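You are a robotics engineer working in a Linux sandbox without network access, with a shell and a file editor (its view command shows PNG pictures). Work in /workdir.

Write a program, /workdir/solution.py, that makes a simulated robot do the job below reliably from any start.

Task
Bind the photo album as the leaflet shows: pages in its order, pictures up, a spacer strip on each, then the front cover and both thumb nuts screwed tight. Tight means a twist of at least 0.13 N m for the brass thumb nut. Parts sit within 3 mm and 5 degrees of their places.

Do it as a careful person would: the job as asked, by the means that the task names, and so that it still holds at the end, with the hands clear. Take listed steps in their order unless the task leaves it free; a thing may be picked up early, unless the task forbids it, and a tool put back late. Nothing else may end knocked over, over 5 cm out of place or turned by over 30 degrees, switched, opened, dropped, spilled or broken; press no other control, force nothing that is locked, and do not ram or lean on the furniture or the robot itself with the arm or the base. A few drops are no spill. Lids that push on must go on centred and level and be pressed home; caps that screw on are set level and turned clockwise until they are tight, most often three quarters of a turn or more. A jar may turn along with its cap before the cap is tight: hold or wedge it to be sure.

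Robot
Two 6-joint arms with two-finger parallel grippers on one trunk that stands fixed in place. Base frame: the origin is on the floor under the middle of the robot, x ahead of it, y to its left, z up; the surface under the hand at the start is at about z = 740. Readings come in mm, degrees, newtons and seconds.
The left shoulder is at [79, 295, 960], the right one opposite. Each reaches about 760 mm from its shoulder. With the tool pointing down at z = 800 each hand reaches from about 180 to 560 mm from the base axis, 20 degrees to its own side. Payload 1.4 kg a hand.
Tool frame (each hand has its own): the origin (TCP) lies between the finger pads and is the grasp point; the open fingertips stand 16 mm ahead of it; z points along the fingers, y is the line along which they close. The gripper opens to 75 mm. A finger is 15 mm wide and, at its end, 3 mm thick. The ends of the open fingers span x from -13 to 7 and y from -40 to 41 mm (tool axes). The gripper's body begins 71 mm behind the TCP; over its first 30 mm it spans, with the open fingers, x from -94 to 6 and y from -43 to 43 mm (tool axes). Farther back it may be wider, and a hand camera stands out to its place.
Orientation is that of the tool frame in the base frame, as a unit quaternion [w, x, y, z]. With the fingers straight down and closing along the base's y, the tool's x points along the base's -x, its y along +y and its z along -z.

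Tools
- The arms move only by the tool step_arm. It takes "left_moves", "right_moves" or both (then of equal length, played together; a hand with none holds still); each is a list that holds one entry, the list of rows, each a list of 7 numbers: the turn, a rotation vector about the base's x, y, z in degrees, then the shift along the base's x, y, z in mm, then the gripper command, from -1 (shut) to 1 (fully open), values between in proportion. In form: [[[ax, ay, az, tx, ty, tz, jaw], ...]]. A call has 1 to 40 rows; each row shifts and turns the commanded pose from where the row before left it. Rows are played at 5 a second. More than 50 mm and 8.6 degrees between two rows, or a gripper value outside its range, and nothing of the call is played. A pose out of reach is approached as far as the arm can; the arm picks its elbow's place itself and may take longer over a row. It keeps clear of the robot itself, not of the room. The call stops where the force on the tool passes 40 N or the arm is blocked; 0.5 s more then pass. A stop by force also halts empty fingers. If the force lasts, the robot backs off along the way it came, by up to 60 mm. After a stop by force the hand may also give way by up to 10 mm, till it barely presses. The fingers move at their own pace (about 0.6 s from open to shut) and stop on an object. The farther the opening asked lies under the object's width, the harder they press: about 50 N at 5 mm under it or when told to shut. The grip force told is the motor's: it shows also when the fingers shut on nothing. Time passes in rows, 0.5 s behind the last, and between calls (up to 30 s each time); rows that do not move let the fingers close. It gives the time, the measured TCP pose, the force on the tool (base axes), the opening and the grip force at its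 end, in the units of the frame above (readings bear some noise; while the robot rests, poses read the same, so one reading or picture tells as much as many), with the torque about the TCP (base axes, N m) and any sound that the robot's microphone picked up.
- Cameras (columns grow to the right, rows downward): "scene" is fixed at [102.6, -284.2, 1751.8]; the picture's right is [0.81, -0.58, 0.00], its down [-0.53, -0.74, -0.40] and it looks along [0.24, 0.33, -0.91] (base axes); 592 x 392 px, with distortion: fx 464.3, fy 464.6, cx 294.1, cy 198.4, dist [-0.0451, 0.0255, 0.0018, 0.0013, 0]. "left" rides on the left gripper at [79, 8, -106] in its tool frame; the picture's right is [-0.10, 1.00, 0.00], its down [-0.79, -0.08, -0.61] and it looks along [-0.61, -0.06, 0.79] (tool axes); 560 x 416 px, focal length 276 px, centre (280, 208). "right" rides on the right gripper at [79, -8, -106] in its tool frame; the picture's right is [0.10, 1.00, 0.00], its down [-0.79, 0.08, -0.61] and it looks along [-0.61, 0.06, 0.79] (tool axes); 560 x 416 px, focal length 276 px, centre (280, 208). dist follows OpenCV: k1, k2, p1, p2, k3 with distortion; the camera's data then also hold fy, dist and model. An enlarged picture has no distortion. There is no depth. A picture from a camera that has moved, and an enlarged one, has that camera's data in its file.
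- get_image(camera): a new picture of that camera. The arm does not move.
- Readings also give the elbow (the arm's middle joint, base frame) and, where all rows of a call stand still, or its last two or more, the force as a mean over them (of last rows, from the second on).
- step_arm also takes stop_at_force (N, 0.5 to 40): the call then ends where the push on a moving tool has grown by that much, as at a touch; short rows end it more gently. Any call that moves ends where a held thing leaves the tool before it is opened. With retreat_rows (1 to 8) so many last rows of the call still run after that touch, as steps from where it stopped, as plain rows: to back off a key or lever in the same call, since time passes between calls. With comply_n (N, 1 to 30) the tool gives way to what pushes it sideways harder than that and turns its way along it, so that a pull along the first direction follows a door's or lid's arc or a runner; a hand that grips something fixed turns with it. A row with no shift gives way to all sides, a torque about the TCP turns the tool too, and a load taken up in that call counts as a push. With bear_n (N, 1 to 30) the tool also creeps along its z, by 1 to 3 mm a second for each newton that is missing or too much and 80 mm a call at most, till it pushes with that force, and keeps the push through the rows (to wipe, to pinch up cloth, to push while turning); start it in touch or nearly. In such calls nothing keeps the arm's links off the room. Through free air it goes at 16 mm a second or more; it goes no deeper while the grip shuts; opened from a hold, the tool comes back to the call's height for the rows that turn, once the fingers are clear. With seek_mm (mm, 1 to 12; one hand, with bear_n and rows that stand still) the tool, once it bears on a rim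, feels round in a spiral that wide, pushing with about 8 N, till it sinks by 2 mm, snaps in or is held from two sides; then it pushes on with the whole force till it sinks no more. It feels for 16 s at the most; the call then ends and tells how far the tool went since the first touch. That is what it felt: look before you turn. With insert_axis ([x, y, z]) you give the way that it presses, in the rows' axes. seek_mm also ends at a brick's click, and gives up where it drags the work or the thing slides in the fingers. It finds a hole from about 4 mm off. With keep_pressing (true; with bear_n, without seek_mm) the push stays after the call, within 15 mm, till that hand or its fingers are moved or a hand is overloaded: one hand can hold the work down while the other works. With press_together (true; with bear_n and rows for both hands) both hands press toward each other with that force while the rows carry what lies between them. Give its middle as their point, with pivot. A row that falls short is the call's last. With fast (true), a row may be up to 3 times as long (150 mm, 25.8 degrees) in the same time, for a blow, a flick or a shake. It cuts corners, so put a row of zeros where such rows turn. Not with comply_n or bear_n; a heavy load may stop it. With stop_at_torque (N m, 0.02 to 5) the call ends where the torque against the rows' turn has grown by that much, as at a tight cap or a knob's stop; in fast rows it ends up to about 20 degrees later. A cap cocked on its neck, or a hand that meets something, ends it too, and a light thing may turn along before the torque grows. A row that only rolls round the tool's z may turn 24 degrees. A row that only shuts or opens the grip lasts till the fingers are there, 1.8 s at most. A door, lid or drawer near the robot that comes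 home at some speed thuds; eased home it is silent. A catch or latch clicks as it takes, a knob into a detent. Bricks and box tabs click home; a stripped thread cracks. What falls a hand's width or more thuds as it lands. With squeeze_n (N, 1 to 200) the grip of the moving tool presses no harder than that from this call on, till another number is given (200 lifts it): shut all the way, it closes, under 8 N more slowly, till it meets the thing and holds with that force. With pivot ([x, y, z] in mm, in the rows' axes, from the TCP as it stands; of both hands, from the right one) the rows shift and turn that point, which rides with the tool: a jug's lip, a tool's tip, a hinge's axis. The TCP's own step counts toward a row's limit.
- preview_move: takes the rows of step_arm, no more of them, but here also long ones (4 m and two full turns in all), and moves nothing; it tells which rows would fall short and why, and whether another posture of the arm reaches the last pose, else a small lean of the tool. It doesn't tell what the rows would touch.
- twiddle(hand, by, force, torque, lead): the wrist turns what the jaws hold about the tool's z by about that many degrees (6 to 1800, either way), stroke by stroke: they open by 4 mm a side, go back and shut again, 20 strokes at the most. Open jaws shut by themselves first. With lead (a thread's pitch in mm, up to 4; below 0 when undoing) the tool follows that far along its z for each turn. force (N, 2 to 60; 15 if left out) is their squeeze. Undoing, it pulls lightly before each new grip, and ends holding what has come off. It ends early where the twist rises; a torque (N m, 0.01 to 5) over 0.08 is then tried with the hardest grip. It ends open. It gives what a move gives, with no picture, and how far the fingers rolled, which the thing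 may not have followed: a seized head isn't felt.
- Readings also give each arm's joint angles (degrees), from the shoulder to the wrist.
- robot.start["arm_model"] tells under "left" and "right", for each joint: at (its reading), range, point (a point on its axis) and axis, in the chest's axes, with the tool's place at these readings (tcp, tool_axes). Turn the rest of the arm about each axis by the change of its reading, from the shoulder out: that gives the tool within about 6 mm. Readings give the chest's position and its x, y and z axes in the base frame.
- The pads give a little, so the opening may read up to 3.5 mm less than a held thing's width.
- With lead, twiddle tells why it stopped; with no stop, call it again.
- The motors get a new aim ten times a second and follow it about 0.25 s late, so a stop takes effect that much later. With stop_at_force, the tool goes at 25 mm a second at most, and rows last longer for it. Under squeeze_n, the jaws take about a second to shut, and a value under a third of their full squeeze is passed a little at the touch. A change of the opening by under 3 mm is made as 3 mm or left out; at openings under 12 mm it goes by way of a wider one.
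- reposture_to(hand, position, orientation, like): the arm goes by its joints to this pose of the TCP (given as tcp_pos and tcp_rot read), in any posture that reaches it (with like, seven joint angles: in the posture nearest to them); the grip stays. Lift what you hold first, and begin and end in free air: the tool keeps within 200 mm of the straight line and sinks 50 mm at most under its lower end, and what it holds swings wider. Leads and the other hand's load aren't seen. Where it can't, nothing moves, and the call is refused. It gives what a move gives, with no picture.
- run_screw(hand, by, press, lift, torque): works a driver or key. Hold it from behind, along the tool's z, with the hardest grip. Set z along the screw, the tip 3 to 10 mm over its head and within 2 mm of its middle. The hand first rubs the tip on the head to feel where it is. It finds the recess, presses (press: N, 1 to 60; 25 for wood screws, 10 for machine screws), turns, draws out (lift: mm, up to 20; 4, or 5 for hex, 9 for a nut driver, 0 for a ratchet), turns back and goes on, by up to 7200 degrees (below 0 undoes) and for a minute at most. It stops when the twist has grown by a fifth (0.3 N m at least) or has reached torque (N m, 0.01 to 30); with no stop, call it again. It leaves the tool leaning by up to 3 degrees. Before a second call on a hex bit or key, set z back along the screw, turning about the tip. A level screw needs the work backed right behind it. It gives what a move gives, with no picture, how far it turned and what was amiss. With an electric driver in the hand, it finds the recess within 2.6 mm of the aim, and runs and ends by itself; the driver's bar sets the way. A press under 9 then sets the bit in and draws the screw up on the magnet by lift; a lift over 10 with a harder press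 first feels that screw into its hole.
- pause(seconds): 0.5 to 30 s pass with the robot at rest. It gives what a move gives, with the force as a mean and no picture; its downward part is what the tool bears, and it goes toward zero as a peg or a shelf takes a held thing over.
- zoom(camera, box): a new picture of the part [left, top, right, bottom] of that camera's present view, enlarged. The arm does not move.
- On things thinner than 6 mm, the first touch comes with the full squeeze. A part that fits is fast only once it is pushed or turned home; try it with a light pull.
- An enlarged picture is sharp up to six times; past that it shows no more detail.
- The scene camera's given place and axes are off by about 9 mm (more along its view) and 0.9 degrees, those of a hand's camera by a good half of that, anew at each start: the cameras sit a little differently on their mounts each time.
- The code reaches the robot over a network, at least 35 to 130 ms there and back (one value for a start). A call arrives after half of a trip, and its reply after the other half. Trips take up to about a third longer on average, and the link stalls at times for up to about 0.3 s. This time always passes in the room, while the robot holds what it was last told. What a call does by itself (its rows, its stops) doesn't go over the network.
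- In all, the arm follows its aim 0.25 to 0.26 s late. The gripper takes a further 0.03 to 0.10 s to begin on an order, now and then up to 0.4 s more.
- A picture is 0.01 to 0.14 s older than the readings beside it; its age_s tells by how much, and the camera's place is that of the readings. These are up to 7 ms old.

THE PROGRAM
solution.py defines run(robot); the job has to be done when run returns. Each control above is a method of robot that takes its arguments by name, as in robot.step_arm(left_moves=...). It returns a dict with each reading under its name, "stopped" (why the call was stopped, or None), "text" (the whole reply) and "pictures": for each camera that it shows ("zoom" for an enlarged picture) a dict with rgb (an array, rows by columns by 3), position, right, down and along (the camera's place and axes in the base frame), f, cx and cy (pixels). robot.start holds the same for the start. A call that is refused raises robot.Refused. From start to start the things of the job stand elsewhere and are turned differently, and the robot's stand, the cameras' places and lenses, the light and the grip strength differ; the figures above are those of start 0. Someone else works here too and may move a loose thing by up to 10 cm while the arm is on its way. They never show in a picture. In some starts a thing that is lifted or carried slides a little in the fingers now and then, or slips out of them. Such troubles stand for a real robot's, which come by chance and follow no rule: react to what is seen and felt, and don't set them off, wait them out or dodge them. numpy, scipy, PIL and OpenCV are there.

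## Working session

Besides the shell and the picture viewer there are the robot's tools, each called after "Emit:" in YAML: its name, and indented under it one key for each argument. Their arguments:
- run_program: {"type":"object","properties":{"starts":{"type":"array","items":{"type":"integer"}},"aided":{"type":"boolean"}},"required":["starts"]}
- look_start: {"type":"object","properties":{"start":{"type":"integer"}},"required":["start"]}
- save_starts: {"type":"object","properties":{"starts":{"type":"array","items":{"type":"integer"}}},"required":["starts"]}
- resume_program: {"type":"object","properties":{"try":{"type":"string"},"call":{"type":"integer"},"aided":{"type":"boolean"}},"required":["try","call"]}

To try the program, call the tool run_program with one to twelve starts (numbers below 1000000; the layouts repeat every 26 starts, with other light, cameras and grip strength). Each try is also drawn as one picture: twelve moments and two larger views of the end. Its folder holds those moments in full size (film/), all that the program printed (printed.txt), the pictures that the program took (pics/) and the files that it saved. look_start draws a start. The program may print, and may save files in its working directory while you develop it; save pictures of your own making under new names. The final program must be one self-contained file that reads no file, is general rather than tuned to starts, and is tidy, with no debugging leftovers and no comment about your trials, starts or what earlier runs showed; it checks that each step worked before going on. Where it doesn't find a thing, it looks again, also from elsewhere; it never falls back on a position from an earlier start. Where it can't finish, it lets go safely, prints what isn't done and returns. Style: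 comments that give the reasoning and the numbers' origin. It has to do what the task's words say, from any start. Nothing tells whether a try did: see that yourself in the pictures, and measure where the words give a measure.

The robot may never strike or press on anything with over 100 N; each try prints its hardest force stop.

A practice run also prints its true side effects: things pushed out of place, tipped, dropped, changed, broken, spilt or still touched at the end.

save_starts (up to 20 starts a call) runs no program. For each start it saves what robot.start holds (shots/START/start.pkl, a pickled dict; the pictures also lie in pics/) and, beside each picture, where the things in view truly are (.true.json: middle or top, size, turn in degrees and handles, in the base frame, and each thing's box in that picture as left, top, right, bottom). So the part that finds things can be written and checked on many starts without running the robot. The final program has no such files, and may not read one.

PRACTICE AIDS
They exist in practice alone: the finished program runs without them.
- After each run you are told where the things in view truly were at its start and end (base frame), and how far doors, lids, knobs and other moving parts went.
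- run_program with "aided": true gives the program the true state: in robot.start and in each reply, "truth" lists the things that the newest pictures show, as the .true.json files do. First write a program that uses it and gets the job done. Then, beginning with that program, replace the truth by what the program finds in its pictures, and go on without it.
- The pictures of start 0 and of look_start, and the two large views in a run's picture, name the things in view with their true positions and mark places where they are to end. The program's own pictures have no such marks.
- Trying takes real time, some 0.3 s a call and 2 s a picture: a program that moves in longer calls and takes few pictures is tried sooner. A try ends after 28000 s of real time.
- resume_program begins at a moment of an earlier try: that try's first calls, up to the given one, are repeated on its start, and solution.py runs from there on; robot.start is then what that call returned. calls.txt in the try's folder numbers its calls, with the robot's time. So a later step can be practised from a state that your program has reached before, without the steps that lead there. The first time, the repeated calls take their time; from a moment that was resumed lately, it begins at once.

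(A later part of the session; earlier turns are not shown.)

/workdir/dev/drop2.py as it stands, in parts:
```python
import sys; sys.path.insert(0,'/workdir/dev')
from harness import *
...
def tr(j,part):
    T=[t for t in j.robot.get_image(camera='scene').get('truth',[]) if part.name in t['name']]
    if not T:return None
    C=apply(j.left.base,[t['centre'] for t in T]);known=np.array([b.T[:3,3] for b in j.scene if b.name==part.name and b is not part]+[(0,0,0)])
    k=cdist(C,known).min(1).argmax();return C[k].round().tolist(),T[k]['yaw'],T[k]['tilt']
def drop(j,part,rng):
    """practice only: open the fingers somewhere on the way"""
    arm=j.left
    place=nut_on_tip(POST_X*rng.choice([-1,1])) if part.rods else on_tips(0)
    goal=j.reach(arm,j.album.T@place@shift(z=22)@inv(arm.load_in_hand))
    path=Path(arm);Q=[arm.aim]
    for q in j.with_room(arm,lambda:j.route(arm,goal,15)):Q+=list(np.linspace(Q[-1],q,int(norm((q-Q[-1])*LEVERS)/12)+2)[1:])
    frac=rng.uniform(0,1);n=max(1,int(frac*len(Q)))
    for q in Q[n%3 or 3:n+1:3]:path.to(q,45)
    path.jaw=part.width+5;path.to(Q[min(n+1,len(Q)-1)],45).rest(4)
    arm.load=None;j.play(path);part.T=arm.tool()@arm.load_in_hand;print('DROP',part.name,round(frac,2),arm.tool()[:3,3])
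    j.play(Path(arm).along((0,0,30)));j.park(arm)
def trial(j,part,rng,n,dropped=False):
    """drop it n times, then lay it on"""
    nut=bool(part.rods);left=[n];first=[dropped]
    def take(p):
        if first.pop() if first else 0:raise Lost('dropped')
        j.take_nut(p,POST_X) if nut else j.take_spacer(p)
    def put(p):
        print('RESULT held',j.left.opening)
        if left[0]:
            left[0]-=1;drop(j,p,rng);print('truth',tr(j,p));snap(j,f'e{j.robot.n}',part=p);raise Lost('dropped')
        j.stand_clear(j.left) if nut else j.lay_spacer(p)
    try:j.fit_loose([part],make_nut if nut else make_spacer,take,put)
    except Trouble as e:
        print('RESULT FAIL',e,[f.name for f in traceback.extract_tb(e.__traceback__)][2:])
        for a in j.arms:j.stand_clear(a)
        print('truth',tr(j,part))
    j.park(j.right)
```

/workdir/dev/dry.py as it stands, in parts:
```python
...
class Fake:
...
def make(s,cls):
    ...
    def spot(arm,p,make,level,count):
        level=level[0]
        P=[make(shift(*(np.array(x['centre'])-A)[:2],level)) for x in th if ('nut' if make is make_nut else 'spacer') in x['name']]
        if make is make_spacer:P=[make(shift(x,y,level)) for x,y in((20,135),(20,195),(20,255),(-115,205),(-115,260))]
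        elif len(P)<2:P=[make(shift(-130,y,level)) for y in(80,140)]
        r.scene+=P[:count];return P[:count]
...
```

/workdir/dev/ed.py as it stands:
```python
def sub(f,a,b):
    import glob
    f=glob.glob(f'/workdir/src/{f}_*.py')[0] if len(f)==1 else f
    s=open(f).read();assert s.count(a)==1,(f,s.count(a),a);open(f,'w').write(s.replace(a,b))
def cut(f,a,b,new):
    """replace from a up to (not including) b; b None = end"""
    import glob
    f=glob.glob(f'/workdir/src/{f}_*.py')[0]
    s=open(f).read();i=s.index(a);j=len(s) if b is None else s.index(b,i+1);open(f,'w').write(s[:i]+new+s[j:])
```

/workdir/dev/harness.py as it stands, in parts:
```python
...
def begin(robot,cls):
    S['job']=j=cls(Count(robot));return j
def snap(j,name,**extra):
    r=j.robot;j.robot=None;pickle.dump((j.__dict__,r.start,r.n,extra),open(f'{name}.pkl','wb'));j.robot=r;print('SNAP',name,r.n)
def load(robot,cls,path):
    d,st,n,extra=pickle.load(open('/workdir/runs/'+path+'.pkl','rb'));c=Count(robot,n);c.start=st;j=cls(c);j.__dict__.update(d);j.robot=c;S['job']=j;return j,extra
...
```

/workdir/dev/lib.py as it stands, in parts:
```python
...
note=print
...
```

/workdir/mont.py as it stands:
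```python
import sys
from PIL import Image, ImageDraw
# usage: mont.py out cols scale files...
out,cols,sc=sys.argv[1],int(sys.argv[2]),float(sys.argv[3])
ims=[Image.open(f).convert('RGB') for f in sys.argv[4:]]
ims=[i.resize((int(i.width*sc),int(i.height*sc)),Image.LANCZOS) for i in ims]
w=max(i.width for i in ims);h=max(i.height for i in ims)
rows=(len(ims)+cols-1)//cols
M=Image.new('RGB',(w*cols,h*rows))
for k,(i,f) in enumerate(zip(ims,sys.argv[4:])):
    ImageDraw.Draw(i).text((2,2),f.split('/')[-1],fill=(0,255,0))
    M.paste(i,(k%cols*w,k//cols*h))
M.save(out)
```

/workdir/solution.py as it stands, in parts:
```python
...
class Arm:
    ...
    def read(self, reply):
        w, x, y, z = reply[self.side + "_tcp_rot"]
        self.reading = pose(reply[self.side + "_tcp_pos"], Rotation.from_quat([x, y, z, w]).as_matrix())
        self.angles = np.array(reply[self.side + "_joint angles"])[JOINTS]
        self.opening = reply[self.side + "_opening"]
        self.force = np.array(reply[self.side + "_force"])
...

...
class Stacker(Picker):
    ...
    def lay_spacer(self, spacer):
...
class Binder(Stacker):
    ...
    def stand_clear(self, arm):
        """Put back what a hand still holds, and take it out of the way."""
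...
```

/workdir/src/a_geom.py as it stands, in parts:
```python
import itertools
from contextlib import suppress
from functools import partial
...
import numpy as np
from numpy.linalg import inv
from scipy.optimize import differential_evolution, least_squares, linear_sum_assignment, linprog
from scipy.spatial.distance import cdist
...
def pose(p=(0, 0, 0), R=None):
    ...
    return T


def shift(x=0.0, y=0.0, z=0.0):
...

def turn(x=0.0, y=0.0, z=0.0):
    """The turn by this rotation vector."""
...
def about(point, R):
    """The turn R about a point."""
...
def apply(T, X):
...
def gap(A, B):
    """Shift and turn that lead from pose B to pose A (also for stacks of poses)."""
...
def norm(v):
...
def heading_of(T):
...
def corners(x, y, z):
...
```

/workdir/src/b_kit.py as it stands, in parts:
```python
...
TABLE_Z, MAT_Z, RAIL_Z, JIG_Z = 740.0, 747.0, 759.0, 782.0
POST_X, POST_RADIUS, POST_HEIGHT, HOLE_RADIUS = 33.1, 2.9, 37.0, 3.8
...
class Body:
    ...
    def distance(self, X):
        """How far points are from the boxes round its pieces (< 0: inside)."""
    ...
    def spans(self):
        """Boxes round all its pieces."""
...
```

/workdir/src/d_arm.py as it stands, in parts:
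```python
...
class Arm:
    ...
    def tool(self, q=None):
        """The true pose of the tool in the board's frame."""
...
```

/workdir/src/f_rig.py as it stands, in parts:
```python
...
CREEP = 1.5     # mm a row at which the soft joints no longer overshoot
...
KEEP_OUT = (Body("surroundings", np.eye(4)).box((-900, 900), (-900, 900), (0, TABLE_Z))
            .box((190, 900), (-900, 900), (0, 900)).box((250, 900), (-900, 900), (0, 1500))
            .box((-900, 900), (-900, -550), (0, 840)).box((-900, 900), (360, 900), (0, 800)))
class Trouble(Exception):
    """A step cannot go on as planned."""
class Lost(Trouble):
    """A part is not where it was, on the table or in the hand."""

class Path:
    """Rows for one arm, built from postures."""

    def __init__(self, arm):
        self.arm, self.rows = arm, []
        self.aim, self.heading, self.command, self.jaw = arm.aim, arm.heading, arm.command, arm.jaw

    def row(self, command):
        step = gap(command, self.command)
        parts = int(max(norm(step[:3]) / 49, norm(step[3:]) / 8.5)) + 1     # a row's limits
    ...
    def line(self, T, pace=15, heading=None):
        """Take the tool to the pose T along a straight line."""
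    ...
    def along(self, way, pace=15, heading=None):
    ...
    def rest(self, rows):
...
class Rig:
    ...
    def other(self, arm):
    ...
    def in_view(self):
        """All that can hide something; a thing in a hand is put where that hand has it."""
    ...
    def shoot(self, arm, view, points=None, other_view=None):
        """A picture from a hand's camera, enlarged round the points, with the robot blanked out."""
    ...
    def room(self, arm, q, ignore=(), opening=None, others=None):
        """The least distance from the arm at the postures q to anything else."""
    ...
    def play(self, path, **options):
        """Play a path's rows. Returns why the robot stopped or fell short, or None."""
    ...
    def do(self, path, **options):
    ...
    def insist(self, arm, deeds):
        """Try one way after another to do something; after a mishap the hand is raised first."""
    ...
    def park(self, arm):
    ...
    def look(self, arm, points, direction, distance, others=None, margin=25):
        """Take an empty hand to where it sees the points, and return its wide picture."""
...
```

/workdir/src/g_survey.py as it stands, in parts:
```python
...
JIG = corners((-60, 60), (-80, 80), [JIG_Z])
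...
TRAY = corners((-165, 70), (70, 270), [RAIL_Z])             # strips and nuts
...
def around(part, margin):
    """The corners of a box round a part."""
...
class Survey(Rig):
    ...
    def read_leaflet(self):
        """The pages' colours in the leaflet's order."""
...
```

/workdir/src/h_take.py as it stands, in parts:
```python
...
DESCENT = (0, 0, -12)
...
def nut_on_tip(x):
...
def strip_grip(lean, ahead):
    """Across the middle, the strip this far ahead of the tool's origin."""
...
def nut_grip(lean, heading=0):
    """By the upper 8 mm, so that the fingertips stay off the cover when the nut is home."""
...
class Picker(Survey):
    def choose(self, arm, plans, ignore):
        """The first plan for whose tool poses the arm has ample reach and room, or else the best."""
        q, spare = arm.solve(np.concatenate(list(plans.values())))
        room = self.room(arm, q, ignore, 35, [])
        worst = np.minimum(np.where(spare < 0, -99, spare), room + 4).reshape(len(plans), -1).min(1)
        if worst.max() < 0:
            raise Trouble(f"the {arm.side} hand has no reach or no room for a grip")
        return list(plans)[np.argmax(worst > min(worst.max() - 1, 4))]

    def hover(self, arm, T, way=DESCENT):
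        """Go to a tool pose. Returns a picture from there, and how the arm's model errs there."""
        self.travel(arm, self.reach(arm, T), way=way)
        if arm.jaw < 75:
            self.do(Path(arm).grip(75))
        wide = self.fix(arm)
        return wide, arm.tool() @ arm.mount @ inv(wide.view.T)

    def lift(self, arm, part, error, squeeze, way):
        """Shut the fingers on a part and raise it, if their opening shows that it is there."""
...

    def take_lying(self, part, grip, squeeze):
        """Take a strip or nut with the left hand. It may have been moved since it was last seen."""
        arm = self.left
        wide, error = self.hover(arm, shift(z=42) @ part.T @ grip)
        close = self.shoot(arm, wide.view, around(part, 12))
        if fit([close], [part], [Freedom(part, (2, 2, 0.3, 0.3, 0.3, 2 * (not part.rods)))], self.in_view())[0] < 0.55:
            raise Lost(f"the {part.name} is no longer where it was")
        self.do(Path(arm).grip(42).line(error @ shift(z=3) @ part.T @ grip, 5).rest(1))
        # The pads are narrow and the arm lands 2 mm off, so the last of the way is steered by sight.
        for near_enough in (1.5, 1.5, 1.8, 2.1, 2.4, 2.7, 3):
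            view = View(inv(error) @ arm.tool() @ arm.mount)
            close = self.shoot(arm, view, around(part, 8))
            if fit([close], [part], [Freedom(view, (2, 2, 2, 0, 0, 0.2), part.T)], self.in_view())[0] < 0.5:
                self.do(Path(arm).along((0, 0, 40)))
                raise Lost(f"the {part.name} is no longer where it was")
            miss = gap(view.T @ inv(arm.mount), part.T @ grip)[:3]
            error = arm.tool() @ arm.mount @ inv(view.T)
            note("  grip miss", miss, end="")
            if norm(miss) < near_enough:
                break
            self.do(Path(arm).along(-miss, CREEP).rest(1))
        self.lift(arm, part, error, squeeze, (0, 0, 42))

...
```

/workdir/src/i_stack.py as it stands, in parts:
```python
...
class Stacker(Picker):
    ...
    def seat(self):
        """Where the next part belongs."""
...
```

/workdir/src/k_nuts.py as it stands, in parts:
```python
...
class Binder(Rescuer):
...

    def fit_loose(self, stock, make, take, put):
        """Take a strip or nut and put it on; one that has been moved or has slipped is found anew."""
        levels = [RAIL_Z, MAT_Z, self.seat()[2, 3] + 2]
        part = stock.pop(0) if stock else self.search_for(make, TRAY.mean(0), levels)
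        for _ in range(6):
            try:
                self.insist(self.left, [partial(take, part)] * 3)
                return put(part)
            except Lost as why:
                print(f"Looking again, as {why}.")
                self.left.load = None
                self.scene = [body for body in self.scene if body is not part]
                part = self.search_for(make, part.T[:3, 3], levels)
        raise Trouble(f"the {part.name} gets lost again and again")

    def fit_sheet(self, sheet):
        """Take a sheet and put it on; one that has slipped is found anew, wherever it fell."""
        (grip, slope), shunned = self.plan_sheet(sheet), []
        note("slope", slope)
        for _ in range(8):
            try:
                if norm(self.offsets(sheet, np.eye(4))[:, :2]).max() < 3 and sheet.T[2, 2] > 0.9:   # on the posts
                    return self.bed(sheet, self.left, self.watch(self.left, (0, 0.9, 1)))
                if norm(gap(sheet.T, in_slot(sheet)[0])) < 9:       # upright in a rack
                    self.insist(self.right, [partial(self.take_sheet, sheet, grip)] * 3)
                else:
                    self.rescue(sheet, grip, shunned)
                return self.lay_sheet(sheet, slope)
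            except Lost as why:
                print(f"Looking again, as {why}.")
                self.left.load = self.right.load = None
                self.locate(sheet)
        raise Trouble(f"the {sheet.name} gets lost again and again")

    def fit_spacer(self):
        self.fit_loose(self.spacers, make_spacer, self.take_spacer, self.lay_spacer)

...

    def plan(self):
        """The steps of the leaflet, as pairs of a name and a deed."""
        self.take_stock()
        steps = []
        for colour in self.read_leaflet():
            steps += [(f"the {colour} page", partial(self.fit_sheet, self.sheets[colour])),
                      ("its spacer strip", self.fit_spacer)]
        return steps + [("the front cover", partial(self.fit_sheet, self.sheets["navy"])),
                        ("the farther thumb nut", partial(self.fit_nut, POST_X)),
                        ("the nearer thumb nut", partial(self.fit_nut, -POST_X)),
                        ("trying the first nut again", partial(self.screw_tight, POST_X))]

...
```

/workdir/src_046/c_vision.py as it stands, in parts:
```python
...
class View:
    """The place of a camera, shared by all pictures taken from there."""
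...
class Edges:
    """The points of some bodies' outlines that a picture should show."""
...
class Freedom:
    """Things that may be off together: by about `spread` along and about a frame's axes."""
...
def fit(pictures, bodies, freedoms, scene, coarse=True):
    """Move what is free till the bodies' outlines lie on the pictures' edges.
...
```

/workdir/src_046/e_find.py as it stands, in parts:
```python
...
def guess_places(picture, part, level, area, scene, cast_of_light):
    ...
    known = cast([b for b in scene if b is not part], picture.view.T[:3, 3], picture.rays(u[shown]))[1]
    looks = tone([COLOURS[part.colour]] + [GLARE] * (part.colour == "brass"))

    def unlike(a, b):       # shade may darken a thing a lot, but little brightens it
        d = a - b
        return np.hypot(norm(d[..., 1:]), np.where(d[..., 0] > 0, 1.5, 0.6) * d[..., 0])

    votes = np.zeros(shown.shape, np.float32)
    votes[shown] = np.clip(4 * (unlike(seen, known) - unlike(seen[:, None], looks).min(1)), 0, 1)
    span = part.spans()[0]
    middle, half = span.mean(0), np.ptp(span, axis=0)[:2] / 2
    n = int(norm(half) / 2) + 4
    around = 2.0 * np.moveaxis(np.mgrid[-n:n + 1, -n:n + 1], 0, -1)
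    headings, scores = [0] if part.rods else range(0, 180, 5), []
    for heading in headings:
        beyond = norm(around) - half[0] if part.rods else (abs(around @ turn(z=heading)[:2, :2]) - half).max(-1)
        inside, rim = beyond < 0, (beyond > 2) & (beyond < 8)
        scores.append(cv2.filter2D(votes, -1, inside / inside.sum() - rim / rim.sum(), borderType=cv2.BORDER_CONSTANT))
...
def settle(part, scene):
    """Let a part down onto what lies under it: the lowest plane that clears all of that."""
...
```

View /workdir/v/a.png

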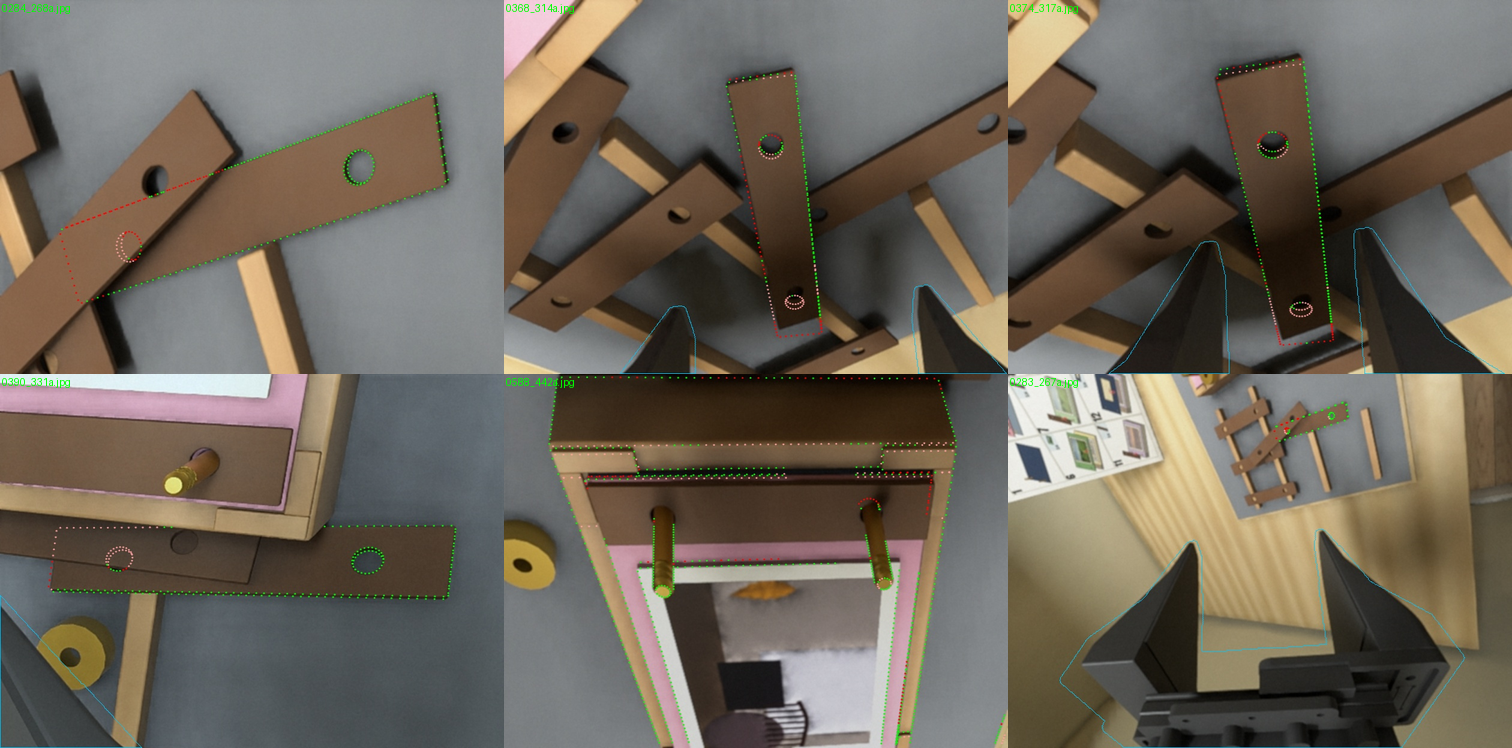

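```bash
cd /workdir; cp -r src src_058; cat > /tmp/e.py <<'EOF'
import sys; sys.path.insert(0,'/workdir/dev')
from ed import *
sub('a','from numpy.linalg import inv\n','from numpy.linalg import inv, matrix_power\n')
sub('a','import itertools\n','import copy\nimport itertools\n')
sub('e','''    votes[shown] = np.clip(4 * (unlike(seen, known) - unlike(seen[:, None], looks).min(1)), 0, 1)
''','''    new = unlike(known, looks[0]) > 0.01        # else the glare of a known nut would count
    votes[shown] = new * np.clip(4 * (unlike(seen, known) - unlike(seen[:, None], looks).min(1)), 0, 1)
''')
sub('f','''class Path:
''','''class Cramped(Lost):
    """A part has come to lie where the fingers cannot get round it."""


def feasible(plan, part):
    with suppress(Trouble):
        plan(part)
        return True
    return False


class Path:
''')
sub('h','def choose(self, arm, plans, ignore):','def choose(self, arm, plans, ignore, opening=35):')
sub('h','self.room(arm, q, ignore, 35, [])','self.room(arm, q, ignore, opening, [])')
cut('h','    def take_lying(',None,'''    def plan_spacer(self, spacer):
        if not -115 < heading_of(spacer.T) < 65:        # the wrist's range; both ends are alike
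            spacer.T = spacer.T @ turn(z=180)
        # On the rails the fingers can reach past the strip; elsewhere they just touch the ground.
        tips = apply(spacer.T, corners((-8, 8), (-20, -12, 12, 20), [-5]))
        raised = all(body.distance(tips).min() > 0 for body in self.scene + [KEEP_OUT])
        places = [shift(z=z) @ T for T in (spacer.T, self.album.T @ shift(z=35)) for z in (3, 40)]
        grips = {lean: strip_grip(lean, 11.5 if raised else 14) for lean in (*range(10, 46, 5), 5, 0)}
        return grips[self.choose(self.left, {lean: places @ grips[lean] for lean in grips}, [spacer, self.album])]

    def plan_nut(self, nut, x):
        nut.T = nut.T @ turn(z=-heading_of(nut.T))
        heading, lean = self.choose(self.left, {
            (heading, lean): [shift(z=z) @ T @ nut_grip(lean) for z in (0, 35)
                              for T in (nut.T @ turn(z=heading), self.album.T @ nut_on_tip(x))]
            for lean in LEANS for heading in (-30, 0, -60, 30, -90, 60, 90)}, [nut, self.album])
        nut.T = nut.T @ turn(z=heading)
        return nut_grip(lean)

    def take_lying(self, part, plan):
        """Take a strip or nut with the left hand. It may have been moved since it was last seen."""
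        if not feasible(plan, part):
            raise Cramped(f"there is no room to grip the {part.name}")
        arm, grip, lowered = self.left, plan(part), 0
        wide, error = self.hover(arm, shift(z=42) @ part.T @ grip)
        close = self.shoot(arm, wide.view, around(part, 12))
        if fit([close], [part], [Freedom(part, (2, 2, 0.3, 0.3, 0.3, 2 * (not part.rods)))], self.in_view())[0] < 0.55:
            raise Lost(f"the {part.name} is no longer where it was")
        self.do(Path(arm).grip(42).line(error @ shift(z=3) @ part.T @ grip, 5).rest(1))
        # The pads are narrow and the arm lands 2 mm off, so the last of the way is steered by sight.
        for near_enough in (1.5, 1.5, 1.8, 2.1, 2.4, 2.7, 3):
            view = View(inv(error) @ arm.tool() @ arm.mount)
            close = self.shoot(arm, view, around(part, 8))
            if fit([close], [part], [Freedom(view, (2, 2, 2, 0, 0, 0.2), part.T)], self.in_view())[0] < 0.5:
                self.do(Path(arm).along((0, 0, 40)))
                raise Lost(f"the {part.name} is no longer where it was")
            miss = gap(view.T @ inv(arm.mount), part.T @ grip)[:3]
            error, lowered = arm.tool() @ arm.mount @ inv(view.T), lowered + miss[2]
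            note("  grip miss", miss, end="")
            if norm(miss) < near_enough:
                break
            if lowered > 20:        # a free hand is there after 3 to 10 mm
                self.do(Path(arm).along((0, 0, 50)))
                raise Cramped(f"a finger stands on something beside the {part.name}")
            self.do(Path(arm).along(-miss, CREEP).rest(1))
        self.lift(arm, part, error, 20 if part.rods else 15, (0, 0, 42))

    def tracks(self, part, plan):
        """Tracks on which fingertips push a part along, across or round, to where the plan finds a grip."""
        x, y = part.spans()[0][1, :2]
        core, moved = corners(np.arange(2 - x, x, 4), (3 - y, y - 3), [5]), copy.copy(part)
        # Where to touch it, and how it moves for 10 mm. Pushed at one end, a strip turns near the other.
        pushes = [((-x - 4, 0, 0), shift(10)), ((0, -y - 4, 0), shift(0, 10))]
        pushes += [((1.3 * end, -y - 4, 0), about((-0.75 * end, 0, 0), turn(z=end / 4))) for end, _ in part.holes]
        for (touch, step), side in itertools.product(pushes, (0, 180)):
            T, level = part.T @ turn(z=side), pose(part.T[:3, 3], turn(z=heading_of(part.T) + side))
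            places, good = [level @ matrix_power(step, k) @ inv(level) @ T for k in range(-1, 14)], 0
            for k, moved.T in enumerate(places[2:], 3):
                if min(body.distance(apply(moved.T, core)).min() for body in self.scene) < -1:
                    break
                settle(moved, self.scene)
                good = good + 1 if feasible(plan, moved) else 0
                if good == 2:       # one step more than is needed, as the soft arm lags
                    yield [apply(place, touch) for place in places[:k]]
                    break

    def shove(self, part, plan):
        """Push a part out of a tight spot with the shut fingers, whose tips just touch the ground."""
        arm, plans = self.left, []
        for track, side, lean, heading in itertools.product(
                sorted(self.tracks(part, plan), key=len), (0, -15, 15), (15, 30, 45), (0, -30, 30, -60, -90)):
            points = [track[k] for k in np.linspace(0, len(track) - 1, 8).round().astype(int)]
            grip = turn(z=heading) @ turn(x=side) @ strip_grip(lean, 14)
            plans.append([pose(point + (0, 0, z)) @ grip for z in (3, 42) for point in points])
        if not plans:
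            raise Trouble(f"there is no way to push the {part.name} free")
        low, high = np.split(np.array(plans[self.choose(arm, dict(enumerate(plans)), (), 0)]), 2)
        self.do(Path(arm).grip(0))
        _, error = self.hover(arm, high[0], opening=0)
        path = Path(arm)
        for T in low:
            path.line(error @ shift(z=-4) @ T, 4)
        self.play(path.rest(2), stop_at_force=20)
        self.do(Path(arm).line(error @ high[-1]))

    def restock(self, stock, count, make, near, levels):
        """Look, first round a place and then all over the board, till `count` parts of a kind are known."""
        near, found = corners((-70, 70), (-70, 70), [MAT_Z]) + (*near[:2], 0), []
        for points, direction in ((near, (-0.2, 0.2, 1)), (TRAY, (-0.5, 0, 1)), (near, (0.2, -0.3, 1)),
                                  (TRAY, (0.1, 0.4, 1)), (JIG, (-0.3, 0, 1)), (JIG, (0.3, 0.3, 1))):
            wide = self.look(self.left, points, direction, 320)
            for part in list(stock):        # a falling part may have knocked others away
                if (Edges(wide, [part], self.scene).telling.sum() > 15
                        and fit([wide], [part], [Freedom(part, (1, 1, 0, 0, 0, 1))], self.scene)[0] < 0.3):
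                    note("knocked away", part.T[:3, 3])
                    stock.remove(part)
                    self.scene.remove(part)
            found += self.spot(self.left, wide, make, levels, count - len(found + stock))
            if len(found + stock) == count:
                break
        stock[:0] = found
        if not stock:
            raise Trouble(f"no further {make(np.eye(4)).name} is to be found")
''')
sub('h','''    def hover(self, arm, T, way=DESCENT):''','''    def hover(self, arm, T, way=DESCENT, opening=75):''')
sub('h','''        if arm.jaw < 75:
            self.do(Path(arm).grip(75))
        wide''','''        if arm.jaw < opening:
            self.do(Path(arm).grip(opening))
        wide''')
cut('k','    def fit_loose(','    def fit_sheet(','''    def fit_loose(self, stock, count, make, plan, put):
        """Put on one of the `count` strips or nuts that are left; a lost one is found anew."""
        restock = partial(self.restock, stock, count, make, levels=[RAIL_Z, MAT_Z, self.seat()[2, 3] + 2])
        if not stock:
            restock(TRAY.mean(0))
        for _ in range(10):
            # One in a tight spot can wait till its neighbours are gone, unless it lies on the album.
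            part = next((part for part in stock if part.T[2, 3] > JIG_Z or feasible(plan, part)), stock[0])
            stock.remove(part)
            try:
                self.insist(self.left, [partial(self.take_lying, part, plan)] * 3)
                return put(part)
            except Lost as why:
                print(f"Looking again, as {why}.")
                self.left.load = None
                self.scene = [body for body in self.scene if body is not part]
                if isinstance(why, Cramped):
                    with suppress(Trouble):     # a new look may show another way
                        self.shove(part, plan)
                restock(part.T[:3, 3])
        raise Trouble(f"the {part.name} gets lost again and again")

''')
cut('k','    def fit_spacer(','    def plan(self)','''    def fit_spacer(self, count):
        self.fit_loose(self.spacers, count, make_spacer, self.plan_spacer, self.lay_spacer)

    def fit_nut(self, count, x):
        self.fit_loose(self.nuts, count, make_nut, partial(self.plan_nut, x=x), partial(self.set_nut, x=x))

''')
sub('k','for colour in self.read_leaflet():','for done, colour in enumerate(self.read_leaflet()):')
sub('k','("its spacer strip", self.fit_spacer)]','("its spacer strip", partial(self.fit_spacer, 5 - done))]')
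sub('k','partial(self.fit_nut, POST_X)','partial(self.fit_nut, 2, POST_X)')
sub('k','partial(self.fit_nut, -POST_X)','partial(self.fit_nut, 1, -POST_X)')
EOF
python /tmp/e.py; cat dev/dry.py; grep -h "grip miss" runs/04[0-6]_*/log.txt runs/05[1-3]_*/log.txt 2>/dev/null | python -c "
import sys,re,numpy as np
S=[]
for l in sys.stdin:
    z=[float(m.split()[2]) for m in re.findall(r'grip miss \[([^\]]*)\]',l)]
    S.append(np.cumsum(z).max())
print(len(S),np.percentile(S,[5,50,95,99,100]))"
```

```text
import lib,json,sys
from lib import *
LAY=(0,3,1,4,15,19,8,5,2,21)
class Fake:
    Refused=ValueError
    def __init__(s,st):
        s.start=st;s.a={h:Arm(st,h) for h in('left','right')};s.last=dict(st);s.last['stopped']=None;s.last['text']='';s.t=0;s.n=0
    def step_arm(s,**kw):
        s.n+=1
        for h,a in s.a.items():
            for r in kw.get(h+'_moves',[[]])[0]:
                assert norm(r[:3])<=8.6 and norm(r[3:6])<=50 and abs(r[6])<=1
                a.command=pose(a.command[:3,3]+r[3:6],turn(*r[:3])@a.command);q,m=a.solve(a.command,a.angles);s.t+=.2
                if norm(gap(a.tool(q),a.command)[:3])>3:print('  short',h,q)
                a.angles=q;a.opening=37.5*(r[6]+1)
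            x,y,z,w=Rotation.from_matrix(a.command[:3,:3]).as_quat()
            s.last.update({h+'_tcp_pos':a.command[:3,3],h+'_tcp_rot':[w,x,y,z],h+'_joint angles':np.insert(a.angles,2,0),h+'_opening':max(a.opening,20.5 if h=='left' else 2.5)})
        return s.last
    def get_image(s,camera):return s.start
    def zoom(s,camera,box):return dict(pictures=dict(zoom=s.start['pictures'][camera]))
def make(s,cls):
    st=pickle.load(open(f'/workdir/shots/{s}/start.pkl','rb'));r=cls(Fake(st))
    th=json.load(open(f'/workdir/shots/{s}/pics/000_scene.true.json'))['things']
    t=[x for x in th if 'front' in x['name']][0]['centre'];A=np.array([t[0]+105,t[1]+335,0])
    for a in r.arms:a.stand=pose(-A);a.update()
    r.trunk.T=pose(-A);r.A=A;r.find_board=lambda:None
    def fix(arm):arm.fixes.append(0);arm.aim=arm.posture;return Picture(arm.lens,View(arm.tool()@arm.mount))
    r.fix=fix
    def name(u,p):
        r.sheets=u
        r.scene=[b for b in r.scene if b not in r.sheets]
        r.sheets={c:make_sheet(c,b.T) for b,c in zip(r.sheets,('orange','pink','green','yellow','purple','navy'))};r.scene+=r.sheets.values()
    r.name_sheets=name
    def spot(arm,p,make,level,count):
        level=level[0]
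        P=[make(shift(*(np.array(x['centre'])-A)[:2],level)) for x in th if ('nut' if make is make_nut else 'spacer') in x['name']]
        if make is make_spacer:P=[make(shift(x,y,level)) for x,y in((20,135),(20,195),(20,255),(-115,205),(-115,260))]
        elif len(P)<2:P=[make(shift(-130,y,level)) for y in(80,140)]
        r.scene+=P[:count];return P[:count]
    r.spot=spot
    def leaf():r.scene.append(make_leaflet(leaflet_pose(195,0,749,12*(-1)**s)));return ['pink','yellow','green','orange','purple']
    r.read_leaflet=leaf;r.gap_under=lambda n,x:(r.watch(r.left,(0,1,.7)),0)[1]
    return r
lib.fit=lambda p,b,*a,**k:np.ones(len(b))
lib.TWIST=-1;lib.note=lambda *a,**k:None
_t=Screwing.tighten
def tg(s):print('  strokes',s.lean,s.first,s.last,end='');s.free=[0];_t(s);return .3
Screwing.tighten=tg;Screwing.run_down=lambda s:0;lib.print=lambda *a:None
if __name__=='__main__':
    import traceback
    for s in map(int,sys.argv[1:]) if sys.argv[1:] else LAY:
        j=make(s,Binder);t=time.time();pk=j.park
        j.park=lambda a:(print('  park',a.side[0],len(j.to_do),end=''),pk(a))
        try:
            j.bind();j.stack.pop();j.press_home(j.sheets['navy']);[j.stand_clear(a) for a in j.arms]
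        except Trouble as e:print(e,j.to_do[0],[f.name for f in traceback.extract_tb(e.__traceback__)][2:])
        print('\n',s,j.A,round(j.robot.t),round(time.time()-t,1),flush=True)
139 [-0.433  3.63   6.733  8.379  8.79 ]
```

```bash
cd /workdir; grep -c "def shove" src/h_take.py; python - <<'EOF'
import sys; sys.path.insert(0,'/workdir/dev')
from ed import *
sub('h','if lowered > 20:        # a free hand is there after 3 to 10 mm','if lowered > 15:        # far more than the 3 mm left and the arm\'s error')
EOF
cat > dev/dry3.py <<'EOF'
"""dry run: strips and nuts at random places; can they be gripped or pushed free?"""
from dry import *
for s in map(int,sys.argv[1:]):
    rng=np.random.default_rng(s);j=make(s,Binder);j.plan();t=time.time();cnt={}
    j.park(j.right)
    j.scene.remove(j.spacers[0]);j.scene.remove(j.nuts[0])
    for n in range(50):
        nut=n>=35
        P=[(4,94.3,0),(-40,97,6),(30,95,0)][n] if n<3 else (rng.uniform(-130,70),rng.uniform(-20 if nut else 30,260),rng.normal(0,35))
        p=(make_nut if nut else make_spacer)(shift(*P[:2])@turn(z=P[2]));settle(p,j.scene)
        if p.T[2,2]<0.93 or p.T[2,3]>795:continue
        plan=partial(j.plan_nut,x=POST_X) if nut else j.plan_spacer
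        if feasible(plan,p):r='ok'
        else:
            t1=time.time();tr=list(j.tracks(p,plan))
            try:j.shove(p,plan);r='shoved';j.park(j.left)
            except Trouble as e:r='FAIL '+str(e)[:40]
            print(' ',p.name,p.T[:3,3].round(),round(heading_of(p.T)),r,[(len(x),(x[-1]-x[0])[:2].round().tolist()) for x in tr][:4],round(time.time()-t1,1))
        cnt[p.name,r]=cnt.get((p.name,r),0)+1
    print(s,cnt,flush=True)
EOF
cd dev; nproc; for s in 0 2 21; do python dry3.py $s > /tmp/d$s.txt 2>&1 & done; wait; cat /tmp/d0.txt /tmp/d2.txt /tmp/d21.txt | cut -c1-220
```

```text
1
2
  spacer strip [  4.  94. 747.] 0 shoved [(10, [90.0, 0.0]), (10, [-90.0, 0.0])] 2.6
  spacer strip [ 30.  95. 747.] 0 shoved [(7, [60.0, 0.0]), (13, [-120.0, 0.0])] 2.2
0 {('spacer strip', 'shoved'): 2, ('spacer strip', 'ok'): 25, ('thumb nut', 'ok'): 12}
  spacer strip [  4.  94. 747.] 0 shoved [(11, [100.0, 0.0])] 1.9
  spacer strip [ 30.  95. 747.] 0 shoved [(8, [70.0, 0.0])] 2.1
  spacer strip [-15. 172. 759.] -3 shoved [(11, [100.0, -5.0]), (4, [-30.0, 1.0]), (4, [1.0, 30.0]), (4, [-1.0, -30.0])] 4.2
2 {('spacer strip', 'shoved'): 3, ('spacer strip', 'ok'): 24, ('thumb nut', 'ok'): 10}
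  spacer strip [  4.  94. 747.] 0 shoved [(11, [100.0, 0.0])] 1.6
  spacer strip [ 30.  95. 747.] 0 shoved [(8, [70.0, 0.0])] 1.8
21 {('spacer strip', 'shoved'): 2, ('spacer strip', 'ok'): 21, ('thumb nut', 'ok'): 14}
```

```bash
cd /workdir; python - <<'EOF'
s=open('/workdir/dev/drop2.py').read()
s=s[:s.index('def trial(')]+'''def trial(j,nut,rng,n,dropped=None,lo=0):
    """drop it n times, then lay it on"""
    left=[n];stock=j.nuts if nut else j.spacers;stock[:]=[p for p in stock if p in j.scene];count=len(stock)+(dropped is not None)
    make=make_nut if nut else make_spacer
    def put(p):
        print('RESULT held',j.left.opening)
        if left[0]:
            left[0]-=1;drop(j,p,rng,lo);print('truth',tr(j,p));snap(j,f'e{j.robot.n}',part=p);raise Lost('dropped')
        if nut:
            T=j.left.taken_at@j.left.load_in_hand;j.stand_clear(j.left);j.scene.remove(p);j.restock(stock,count,make,T[:3,3],[MAT_Z,RAIL_Z,789])
        else:j.lay_spacer(p)
    try:
        if dropped is not None:j.restock(stock,count,make,dropped.T[:3,3],[RAIL_Z,MAT_Z,j.seat()[2,3]+2])
        j.fit_loose(stock,count,make,partial(j.plan_nut,x=POST_X) if nut else j.plan_spacer,put);print('RESULT done')
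    except Trouble as e:
        print('RESULT FAIL',e,[f.name for f in traceback.extract_tb(e.__traceback__)][2:])
        for a in j.arms:j.stand_clear(a)
        return False
    j.park(j.right);return True
'''
s=s.replace('def drop(j,part,rng):','def drop(j,part,rng,lo=0):').replace('frac=rng.uniform(0,1)','frac=rng.uniform(lo,1)')
open('/workdir/dev/drop2.py','w').write(s)
open('/workdir/dev/resume2_run.py','w').write('''import sys; sys.path.insert(0,'/workdir/dev')
from drop2 import *
import glob
@guarded
def run(robot):
    F=glob.glob('/workdir/runs/05[89]_start*/e*.pkl')+glob.glob('/workdir/runs/0[6-9]?_start*/e*.pkl')
    f=min(F,key=lambda f:sum(norm(a.reading[:3,3]-robot.start[a.side+'_tcp_pos']) for a in pickle.load(open(f,'rb'))[0]['arms']))
    f=open('/workdir/dev/which.txt').read().strip() or f[14:-4]
    print(f);j,x=load(robot,Binder,f);trial(j,bool(x['part'].rods),np.random.default_rng(1),0,x['part'])
''')
open('/workdir/dev/drops2_run.py','w').write('''import sys; sys.path.insert(0,'/workdir/dev')
from drop2 import *
@guarded
def run(robot):
    j=begin(robot,Binder);steps=j.plan();rng=np.random.default_rng(int(abs(robot.start['right_tcp_pos'][0])*10));steps[0][1]();j.park(j.right)
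    for k in range(4):
        print('== strip',j.robot.n)
        if not trial(j,False,rng,2,lo=0.3):break
    print('== nut',j.robot.n);trial(j,True,rng,4)
''')
EOF
echo 058_start2/e260 > dev/which.txt; cp dev/resume2_run.py solution.py; sed -n '258,262p' runs/058_start2/calls.txt | cut -c1-120
```

```text
258 534.7 s step_arm
259 538.7 s step_arm
260 538.8 s get_image
261 544.0 s step_arm
262 545.6 s step_arm
```

Emit:
resume_program:
  try: "058_start2"
  call: 260
  aided: true

```text
start 2: the program ran to its end; ended at 638 s after 55 calls; force stops 0; side effects: none; picture: runs/059_start2/film.png
truly, at the start (base frame, mm): pink album page middle [580.0, -215.0, 826.0], turned 90.0 degrees; brown spacer strip middle [555.0, 300.0, 760.0], turned -90.0 degrees; yellow album page middle [430.0, -146.0, 826.0], turned 90.0 degrees; brown spacer strip middle [555.0, 240.0, 760.0], turned -90.0 degrees; green album page middle [580.0, -285.0, 826.0], turned 90.0 degrees; brown spacer strip middle [555.0, 180.0, 760.0], turned -90.0 degrees; orange album page middle [580.0, -145.0, 826.0], turned 90.0 degrees; brown spacer strip middle [420.0, 305.0, 760.0], turned -90.0 degrees; purple album page middle [430.0, -216.0, 826.0], turned 90.0 degrees; brown spacer strip middle [420.0, 250.0, 760.0], turned -90.0 degrees; album front cover middle [430.0, -290.0, 826.0], turned -50.0 degrees; brass thumb nut middle [405.0, 185.0, 752.0], turned 90.0 degrees; brass thumb nut middle [405.0, 125.0, 752.0], turned 90.0 degrees; keepsake box middle [515.0, -735.0, 755.0], turned -90.0 degrees
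truly, at the end (base frame, mm): pink album page middle [534.0, 45.0, 787.0], turned -90.0 degrees; brown spacer strip middle [555.0, 300.0, 760.0], turned -90.0 degrees; yellow album page middle [430.0, -145.0, 826.0], turned 90.0 degrees; brown spacer strip middle [555.0, 240.0, 760.0], turned -90.0 degrees; green album page middle [580.0, -285.0, 826.0], turned 90.0 degrees; brown spacer strip middle [534.0, 108.0, 788.0], turned -90.0 degrees; orange album page middle [580.0, -145.0, 826.0], turned 90.0 degrees; brown spacer strip middle [539.0, 140.0, 748.0], turned -90.0 degrees; purple album page middle [430.0, -215.0, 826.0], turned 90.0 degrees; brown spacer strip middle [420.0, 250.0, 760.0], turned -90.0 degrees; album front cover middle [430.0, -290.0, 826.0], turned -16.0 degrees; brass thumb nut middle [499.0, 175.0, 752.0], turned 105.0 degrees; brass thumb nut middle [459.0, 74.0, 752.0], turned 96.0 degrees; album back cover middle [535.0, 45.0, 802.0], turned -90.0 degrees; bookbinding project board middle [505.0, 0.0, 762.0], turned -90.0 degrees; photo album leaflet middle [850.0, 23.0, 873.0], turned -91.0 degrees
```

```bash
cd /workdir; cp sol_047.py solution.py; d=$(ls -d runs/* | tail -1); echo $d; cut -c1-200 $d/log.txt | head -40
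```

```text
runs/059_start2
058_start2/e260
knocked away [ 19.75 134.47 759.04]
spot spacer strip [ 23.17 140.56 758.84] 168 0.9
spot spacer strip [  3.99  94.21 750.63] 0 0.74
  grip miss [ 2.06 -1.25  6.66]  grip miss [-1.61  0.38 -4.92]  grip miss [ 1.88 -0.54  2.62]  grip miss [-1.59  0.23 -3.52]  grip miss [ 1.01 -0.3   2.05]opening spacer strip 19.2
RESULT held 19.2
watch [ -0.49  64.51 785.  ] 0.04 [ -22. -230.  216.]
     seen [0.81 0.8  0.8  0.94] 2 in hand [ 1.08 -0.01 15.04]     seen [0.79 0.9  0.8  0.88] 1.0 miss [ 1.48 -0.71  3.27 -0.03 -0.25 -0.12]
     seen [0.92 0.82 0.85 0.95] 1.0 miss [-1.27  0.22 -1.98  0.15  0.01 -0.05]
     seen [0.93 0.81 0.86 0.91] 1.0 miss [ 0.5  -0.06 -0.96 -0.24 -0.36  0.05]
     seen [0.86 0.81 0.86 0.92] 1.0 down [ 0.96 -0.66 -0.79  0.96 -0.69 -0.47] [-0.67 -0.69] [0.5 0.3 1.2]
     seen [0.77 0.75 0.9  0.92] 1.0 down [-0.78  0.28 -5.83 -0.79 -0.08 -5.21] [ 0.28 -0.08] [0.9 0.6 0.5]
     seen [0.82 0.81 0.82 0.92] 1.0 sink [  0.37  -0.33 -11.41   0.37  -0.55 -11.1 ] 18.6
spacer strip seated 0 [ 0.13 -0.41 -0.28 -0.02  0.12 -0.32] 0.92
spacer strip seated 26 [ 0.04 -0.86 24.29  0.04  0.09 -0.18] 0.17
RESULT done
```

```bash
cd /workdir; python - <<'EOF'
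import sys; sys.path.insert(0,'/workdir/dev')
from ed import *
sub('/workdir/dev/drop2.py','''        if dropped is not None:j.restock(stock,count,make,dropped.T[:3,3],[RAIL_Z,MAT_Z,j.seat()[2,3]+2])
''','''        if dropped is not None:
            j.restock(stock,count,make,dropped.T[:3,3],[RAIL_Z,MAT_Z,j.seat()[2,3]+2])
            hard=[p for p in stock if not feasible(partial(j.plan_nut,x=POST_X) if nut else j.plan_spacer,p)]
            if hard:stock,count=hard,len(hard)
''')
EOF
cp dev/resume2_run.py solution.py
```

```text
(no output)
```

Emit:
resume_program:
  try: "058_start2"
  call: 260
  aided: true

```text
start 2: the program ran to its end; ended at 985 s after 213 calls; force stops 0; side effects: none; picture: runs/060_start2/film.png
truly, at the start (base frame, mm): pink album page middle [580.0, -215.0, 826.0], turned 90.0 degrees; brown spacer strip middle [555.0, 300.0, 760.0], turned -90.0 degrees; yellow album page middle [430.0, -146.0, 826.0], turned 90.0 degrees; brown spacer strip middle [555.0, 240.0, 760.0], turned -90.0 degrees; green album page middle [580.0, -285.0, 826.0], turned 90.0 degrees; brown spacer strip middle [555.0, 180.0, 760.0], turned -90.0 degrees; orange album page middle [580.0, -145.0, 826.0], turned 90.0 degrees; brown spacer strip middle [420.0, 305.0, 760.0], turned -90.0 degrees; purple album page middle [430.0, -216.0, 826.0], turned 90.0 degrees; brown spacer strip middle [420.0, 250.0, 760.0], turned -90.0 degrees; album front cover middle [430.0, -290.0, 826.0], turned -50.0 degrees; brass thumb nut middle [405.0, 185.0, 752.0], turned 90.0 degrees; brass thumb nut middle [405.0, 125.0, 752.0], turned 90.0 degrees; keepsake box middle [515.0, -735.0, 755.0], turned -90.0 degrees
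truly, at the end (base frame, mm): pink album page middle [534.0, 45.0, 787.0], turned -90.0 degrees; brown spacer strip middle [555.0, 300.0, 760.0], turned -90.0 degrees; yellow album page middle [430.0, -145.0, 826.0], turned 90.0 degrees; brown spacer strip middle [555.0, 240.0, 760.0], turned -90.0 degrees; green album page middle [580.0, -285.0, 826.0], turned 90.0 degrees; brown spacer strip middle [557.0, 186.0, 760.0], turned -102.0 degrees; orange album page middle [580.0, -145.0, 826.0], turned 90.0 degrees; brown spacer strip middle [534.0, 109.0, 788.0], turned -90.0 degrees; purple album page middle [430.0, -215.0, 826.0], turned 90.0 degrees; brown spacer strip middle [420.0, 250.0, 760.0], turned -90.0 degrees; album front cover middle [430.0, -290.0, 826.0], turned -18.0 degrees; brass thumb nut middle [501.0, 180.0, 752.0], turned 104.0 degrees; brass thumb nut middle [459.0, 74.0, 752.0], turned 96.0 degrees; album back cover middle [535.0, 45.0, 802.0], turned -90.0 degrees; bookbinding project board middle [505.0, 0.0, 762.0], turned -90.0 degrees; photo album leaflet middle [850.0, 23.0, 873.0], turned -91.0 degrees
```

```bash
cd /workdir; cp sol_047.py solution.py; d=$(ls -d runs/* | tail -1); echo $d; grep -v "seen \[" $d/log.txt | cut -c1-200 | head -40; ls $d/o | head -30 | tr '\n' ' '
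```

```text
runs/060_start2
058_start2/e260
spot spacer strip [  4.01  94.24 750.63] 0 0.74
Looking again, as there is no room to grip the spacer strip.
spot spacer strip [-75.81  96.48 747.03] -1 0.97
  grip miss [ 1.64 -0.45 13.79]  grip miss [ 0.56 -1.75 10.8 ]Looking again, as a finger stands on something beside the spacer strip.
spot spacer strip [-75.76 108.18 747.1 ] 0 0.93
  grip miss [ 0.01 -0.74  9.84]  grip miss [-0.07 -0.84  9.66]Looking again, as a finger stands on something beside the spacer strip.
spot spacer strip [-74.2  125.75 754.36] 159 0.38
spot spacer strip [-71.08 121.48 752.83] 159 0.78
Looking again, as the spacer strip is no longer where it was.
spot spacer strip [-74.08 126.76 753.76] 160 0.4
spot spacer strip [-74.62 124.79 752.78] 159 0.31
spot spacer strip [-73.24 121.95 752.56] 159 0.69
Looking again, as the spacer strip is no longer where it was.
spot spacer strip [-74.17 126.55 753.71] 160 0.39
spot spacer strip [-74.62 124.67 752.71] 160 0.39
spot spacer strip [-72.47 121.49 752.84] 158 0.65
Looking again, as the spacer strip is no longer where it was.
spot spacer strip [-73.97 126.49 753.64] 160 0.38
spot spacer strip [-72.85 123.49 747.02] 160 0.95
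  grip miss [ 0.94 -0.72  5.49]  grip miss [ 0.24 -0.51  2.92]  grip miss [ 0.25 -0.52  2.91]  grip miss [ 0.32 -0.58  2.79]  grip miss [ 0.17 -0.49  3.01]Looking again, as a finger stands on somethin
spot spacer strip [-71.15 129.47 753.37] 154 0.5
spot spacer strip [-71.08 129.43 753.37] 154 0.49
spot spacer strip [-72.74 128.92 752.69] 155 0.41
spot spacer strip [-71.64 127.53 746.77] 155 0.94
  grip miss [-0.16 -1.66  4.83]  grip miss [-0.55 -1.13  3.12]  grip miss [-0.64 -1.04  3.27]  grip miss [-0.56 -1.01  3.22]  grip miss [-0.57 -0.95  3.31]Looking again, as a finger stands on somethin
spot spacer strip [-69.55 131.55 747.02] 149 0.94
  grip miss [-1.86  0.38  2.52]  grip miss [-0.09  0.07  2.64]  grip miss [-0.06  0.04  2.65]  grip miss [-0.02 -0.    2.59]  grip miss [ 0.03 -0.03  2.51]  grip miss [ 0.04 -0.02  2.5 ]opening spacer
RESULT held 19.2
watch [ -0.74  64.3  785.  ] 0.11 [  45. -252.  191.]
spacer strip seated 26 [ 0.39 -0.6  24.45  0.05  0.24 -0.42] 0.2
RESULT done
0263_1a.jpg 0263_2a.jpg 0263_3a.jpg 0263_4a.jpg 0263_5a.jpg 0263_6a.jpg 0263_7a.jpg 0263_8a.jpg 0266_10a.jpg 0266_11a.jpg 0266_12a.jpg 0266_13a.jpg 0266_9a.jpg 0269_14a.jpg 0269_15a.jpg 0269_16a.jpg 0269_17a.jpg 0269_18a.jpg 0269_19a.jpg 0270_20a.jpg 0273_21a.jpg 0280_22a.jpg 0280_23a.jpg 0281_24a.jpg 0283_25a.jpg 0284_26a.jpg 0286_27a.jpg 0288_28a.jpg 0292_29a.jpg 0297_30a.jpg 
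```

```bash
cd /workdir; d=runs/060_start2; grep -E "^(28[3-8]|30[0-9]|31[0-2]) " $d/fits.txt | cut -c1-110; python mont.py v/a.png 3 0.6 $d/o/0281_24a.jpg $d/o/0283_25a.jpg $d/o/0288_28a.jpg
```

```text
283 25 ['board', 'back cover'] [0.84 0.89] [-0.77  2.25 -0.2  -0.17 -0.08 -0.21]
284 26 ['spacer strip'] [0.98] [-0.18  0.25  0.05  0.01 -0.14 -0.23]
286 27 ['spacer strip'] [0.98] [ 0.48 -0.24  1.16 -0.   -0.    0.07]
288 28 ['spacer strip'] [0.98] [-0.28 -0.16  1.15  0.    0.   -0.03]
300 33 ['board', 'back cover'] [0.84 0.93] [ 0.39  2.51 -0.11 -0.15 -0.07 -0.29]
301 34 ['spacer strip'] [0.91] [-0.17  1.03 -0.14  0.02  0.11 -0.41]
303 35 ['spacer strip'] [0.89] [-0.27 -0.46  0.82 -0.    0.   -0.04]
305 36 ['spacer strip'] [0.9] [-0.3   0.05  0.72 -0.    0.   -0.03]
309 37 ['board', 'back cover'] [0.87 0.89] [ 0.05  1.23  0.44  0.01 -0.1   0.05]
```

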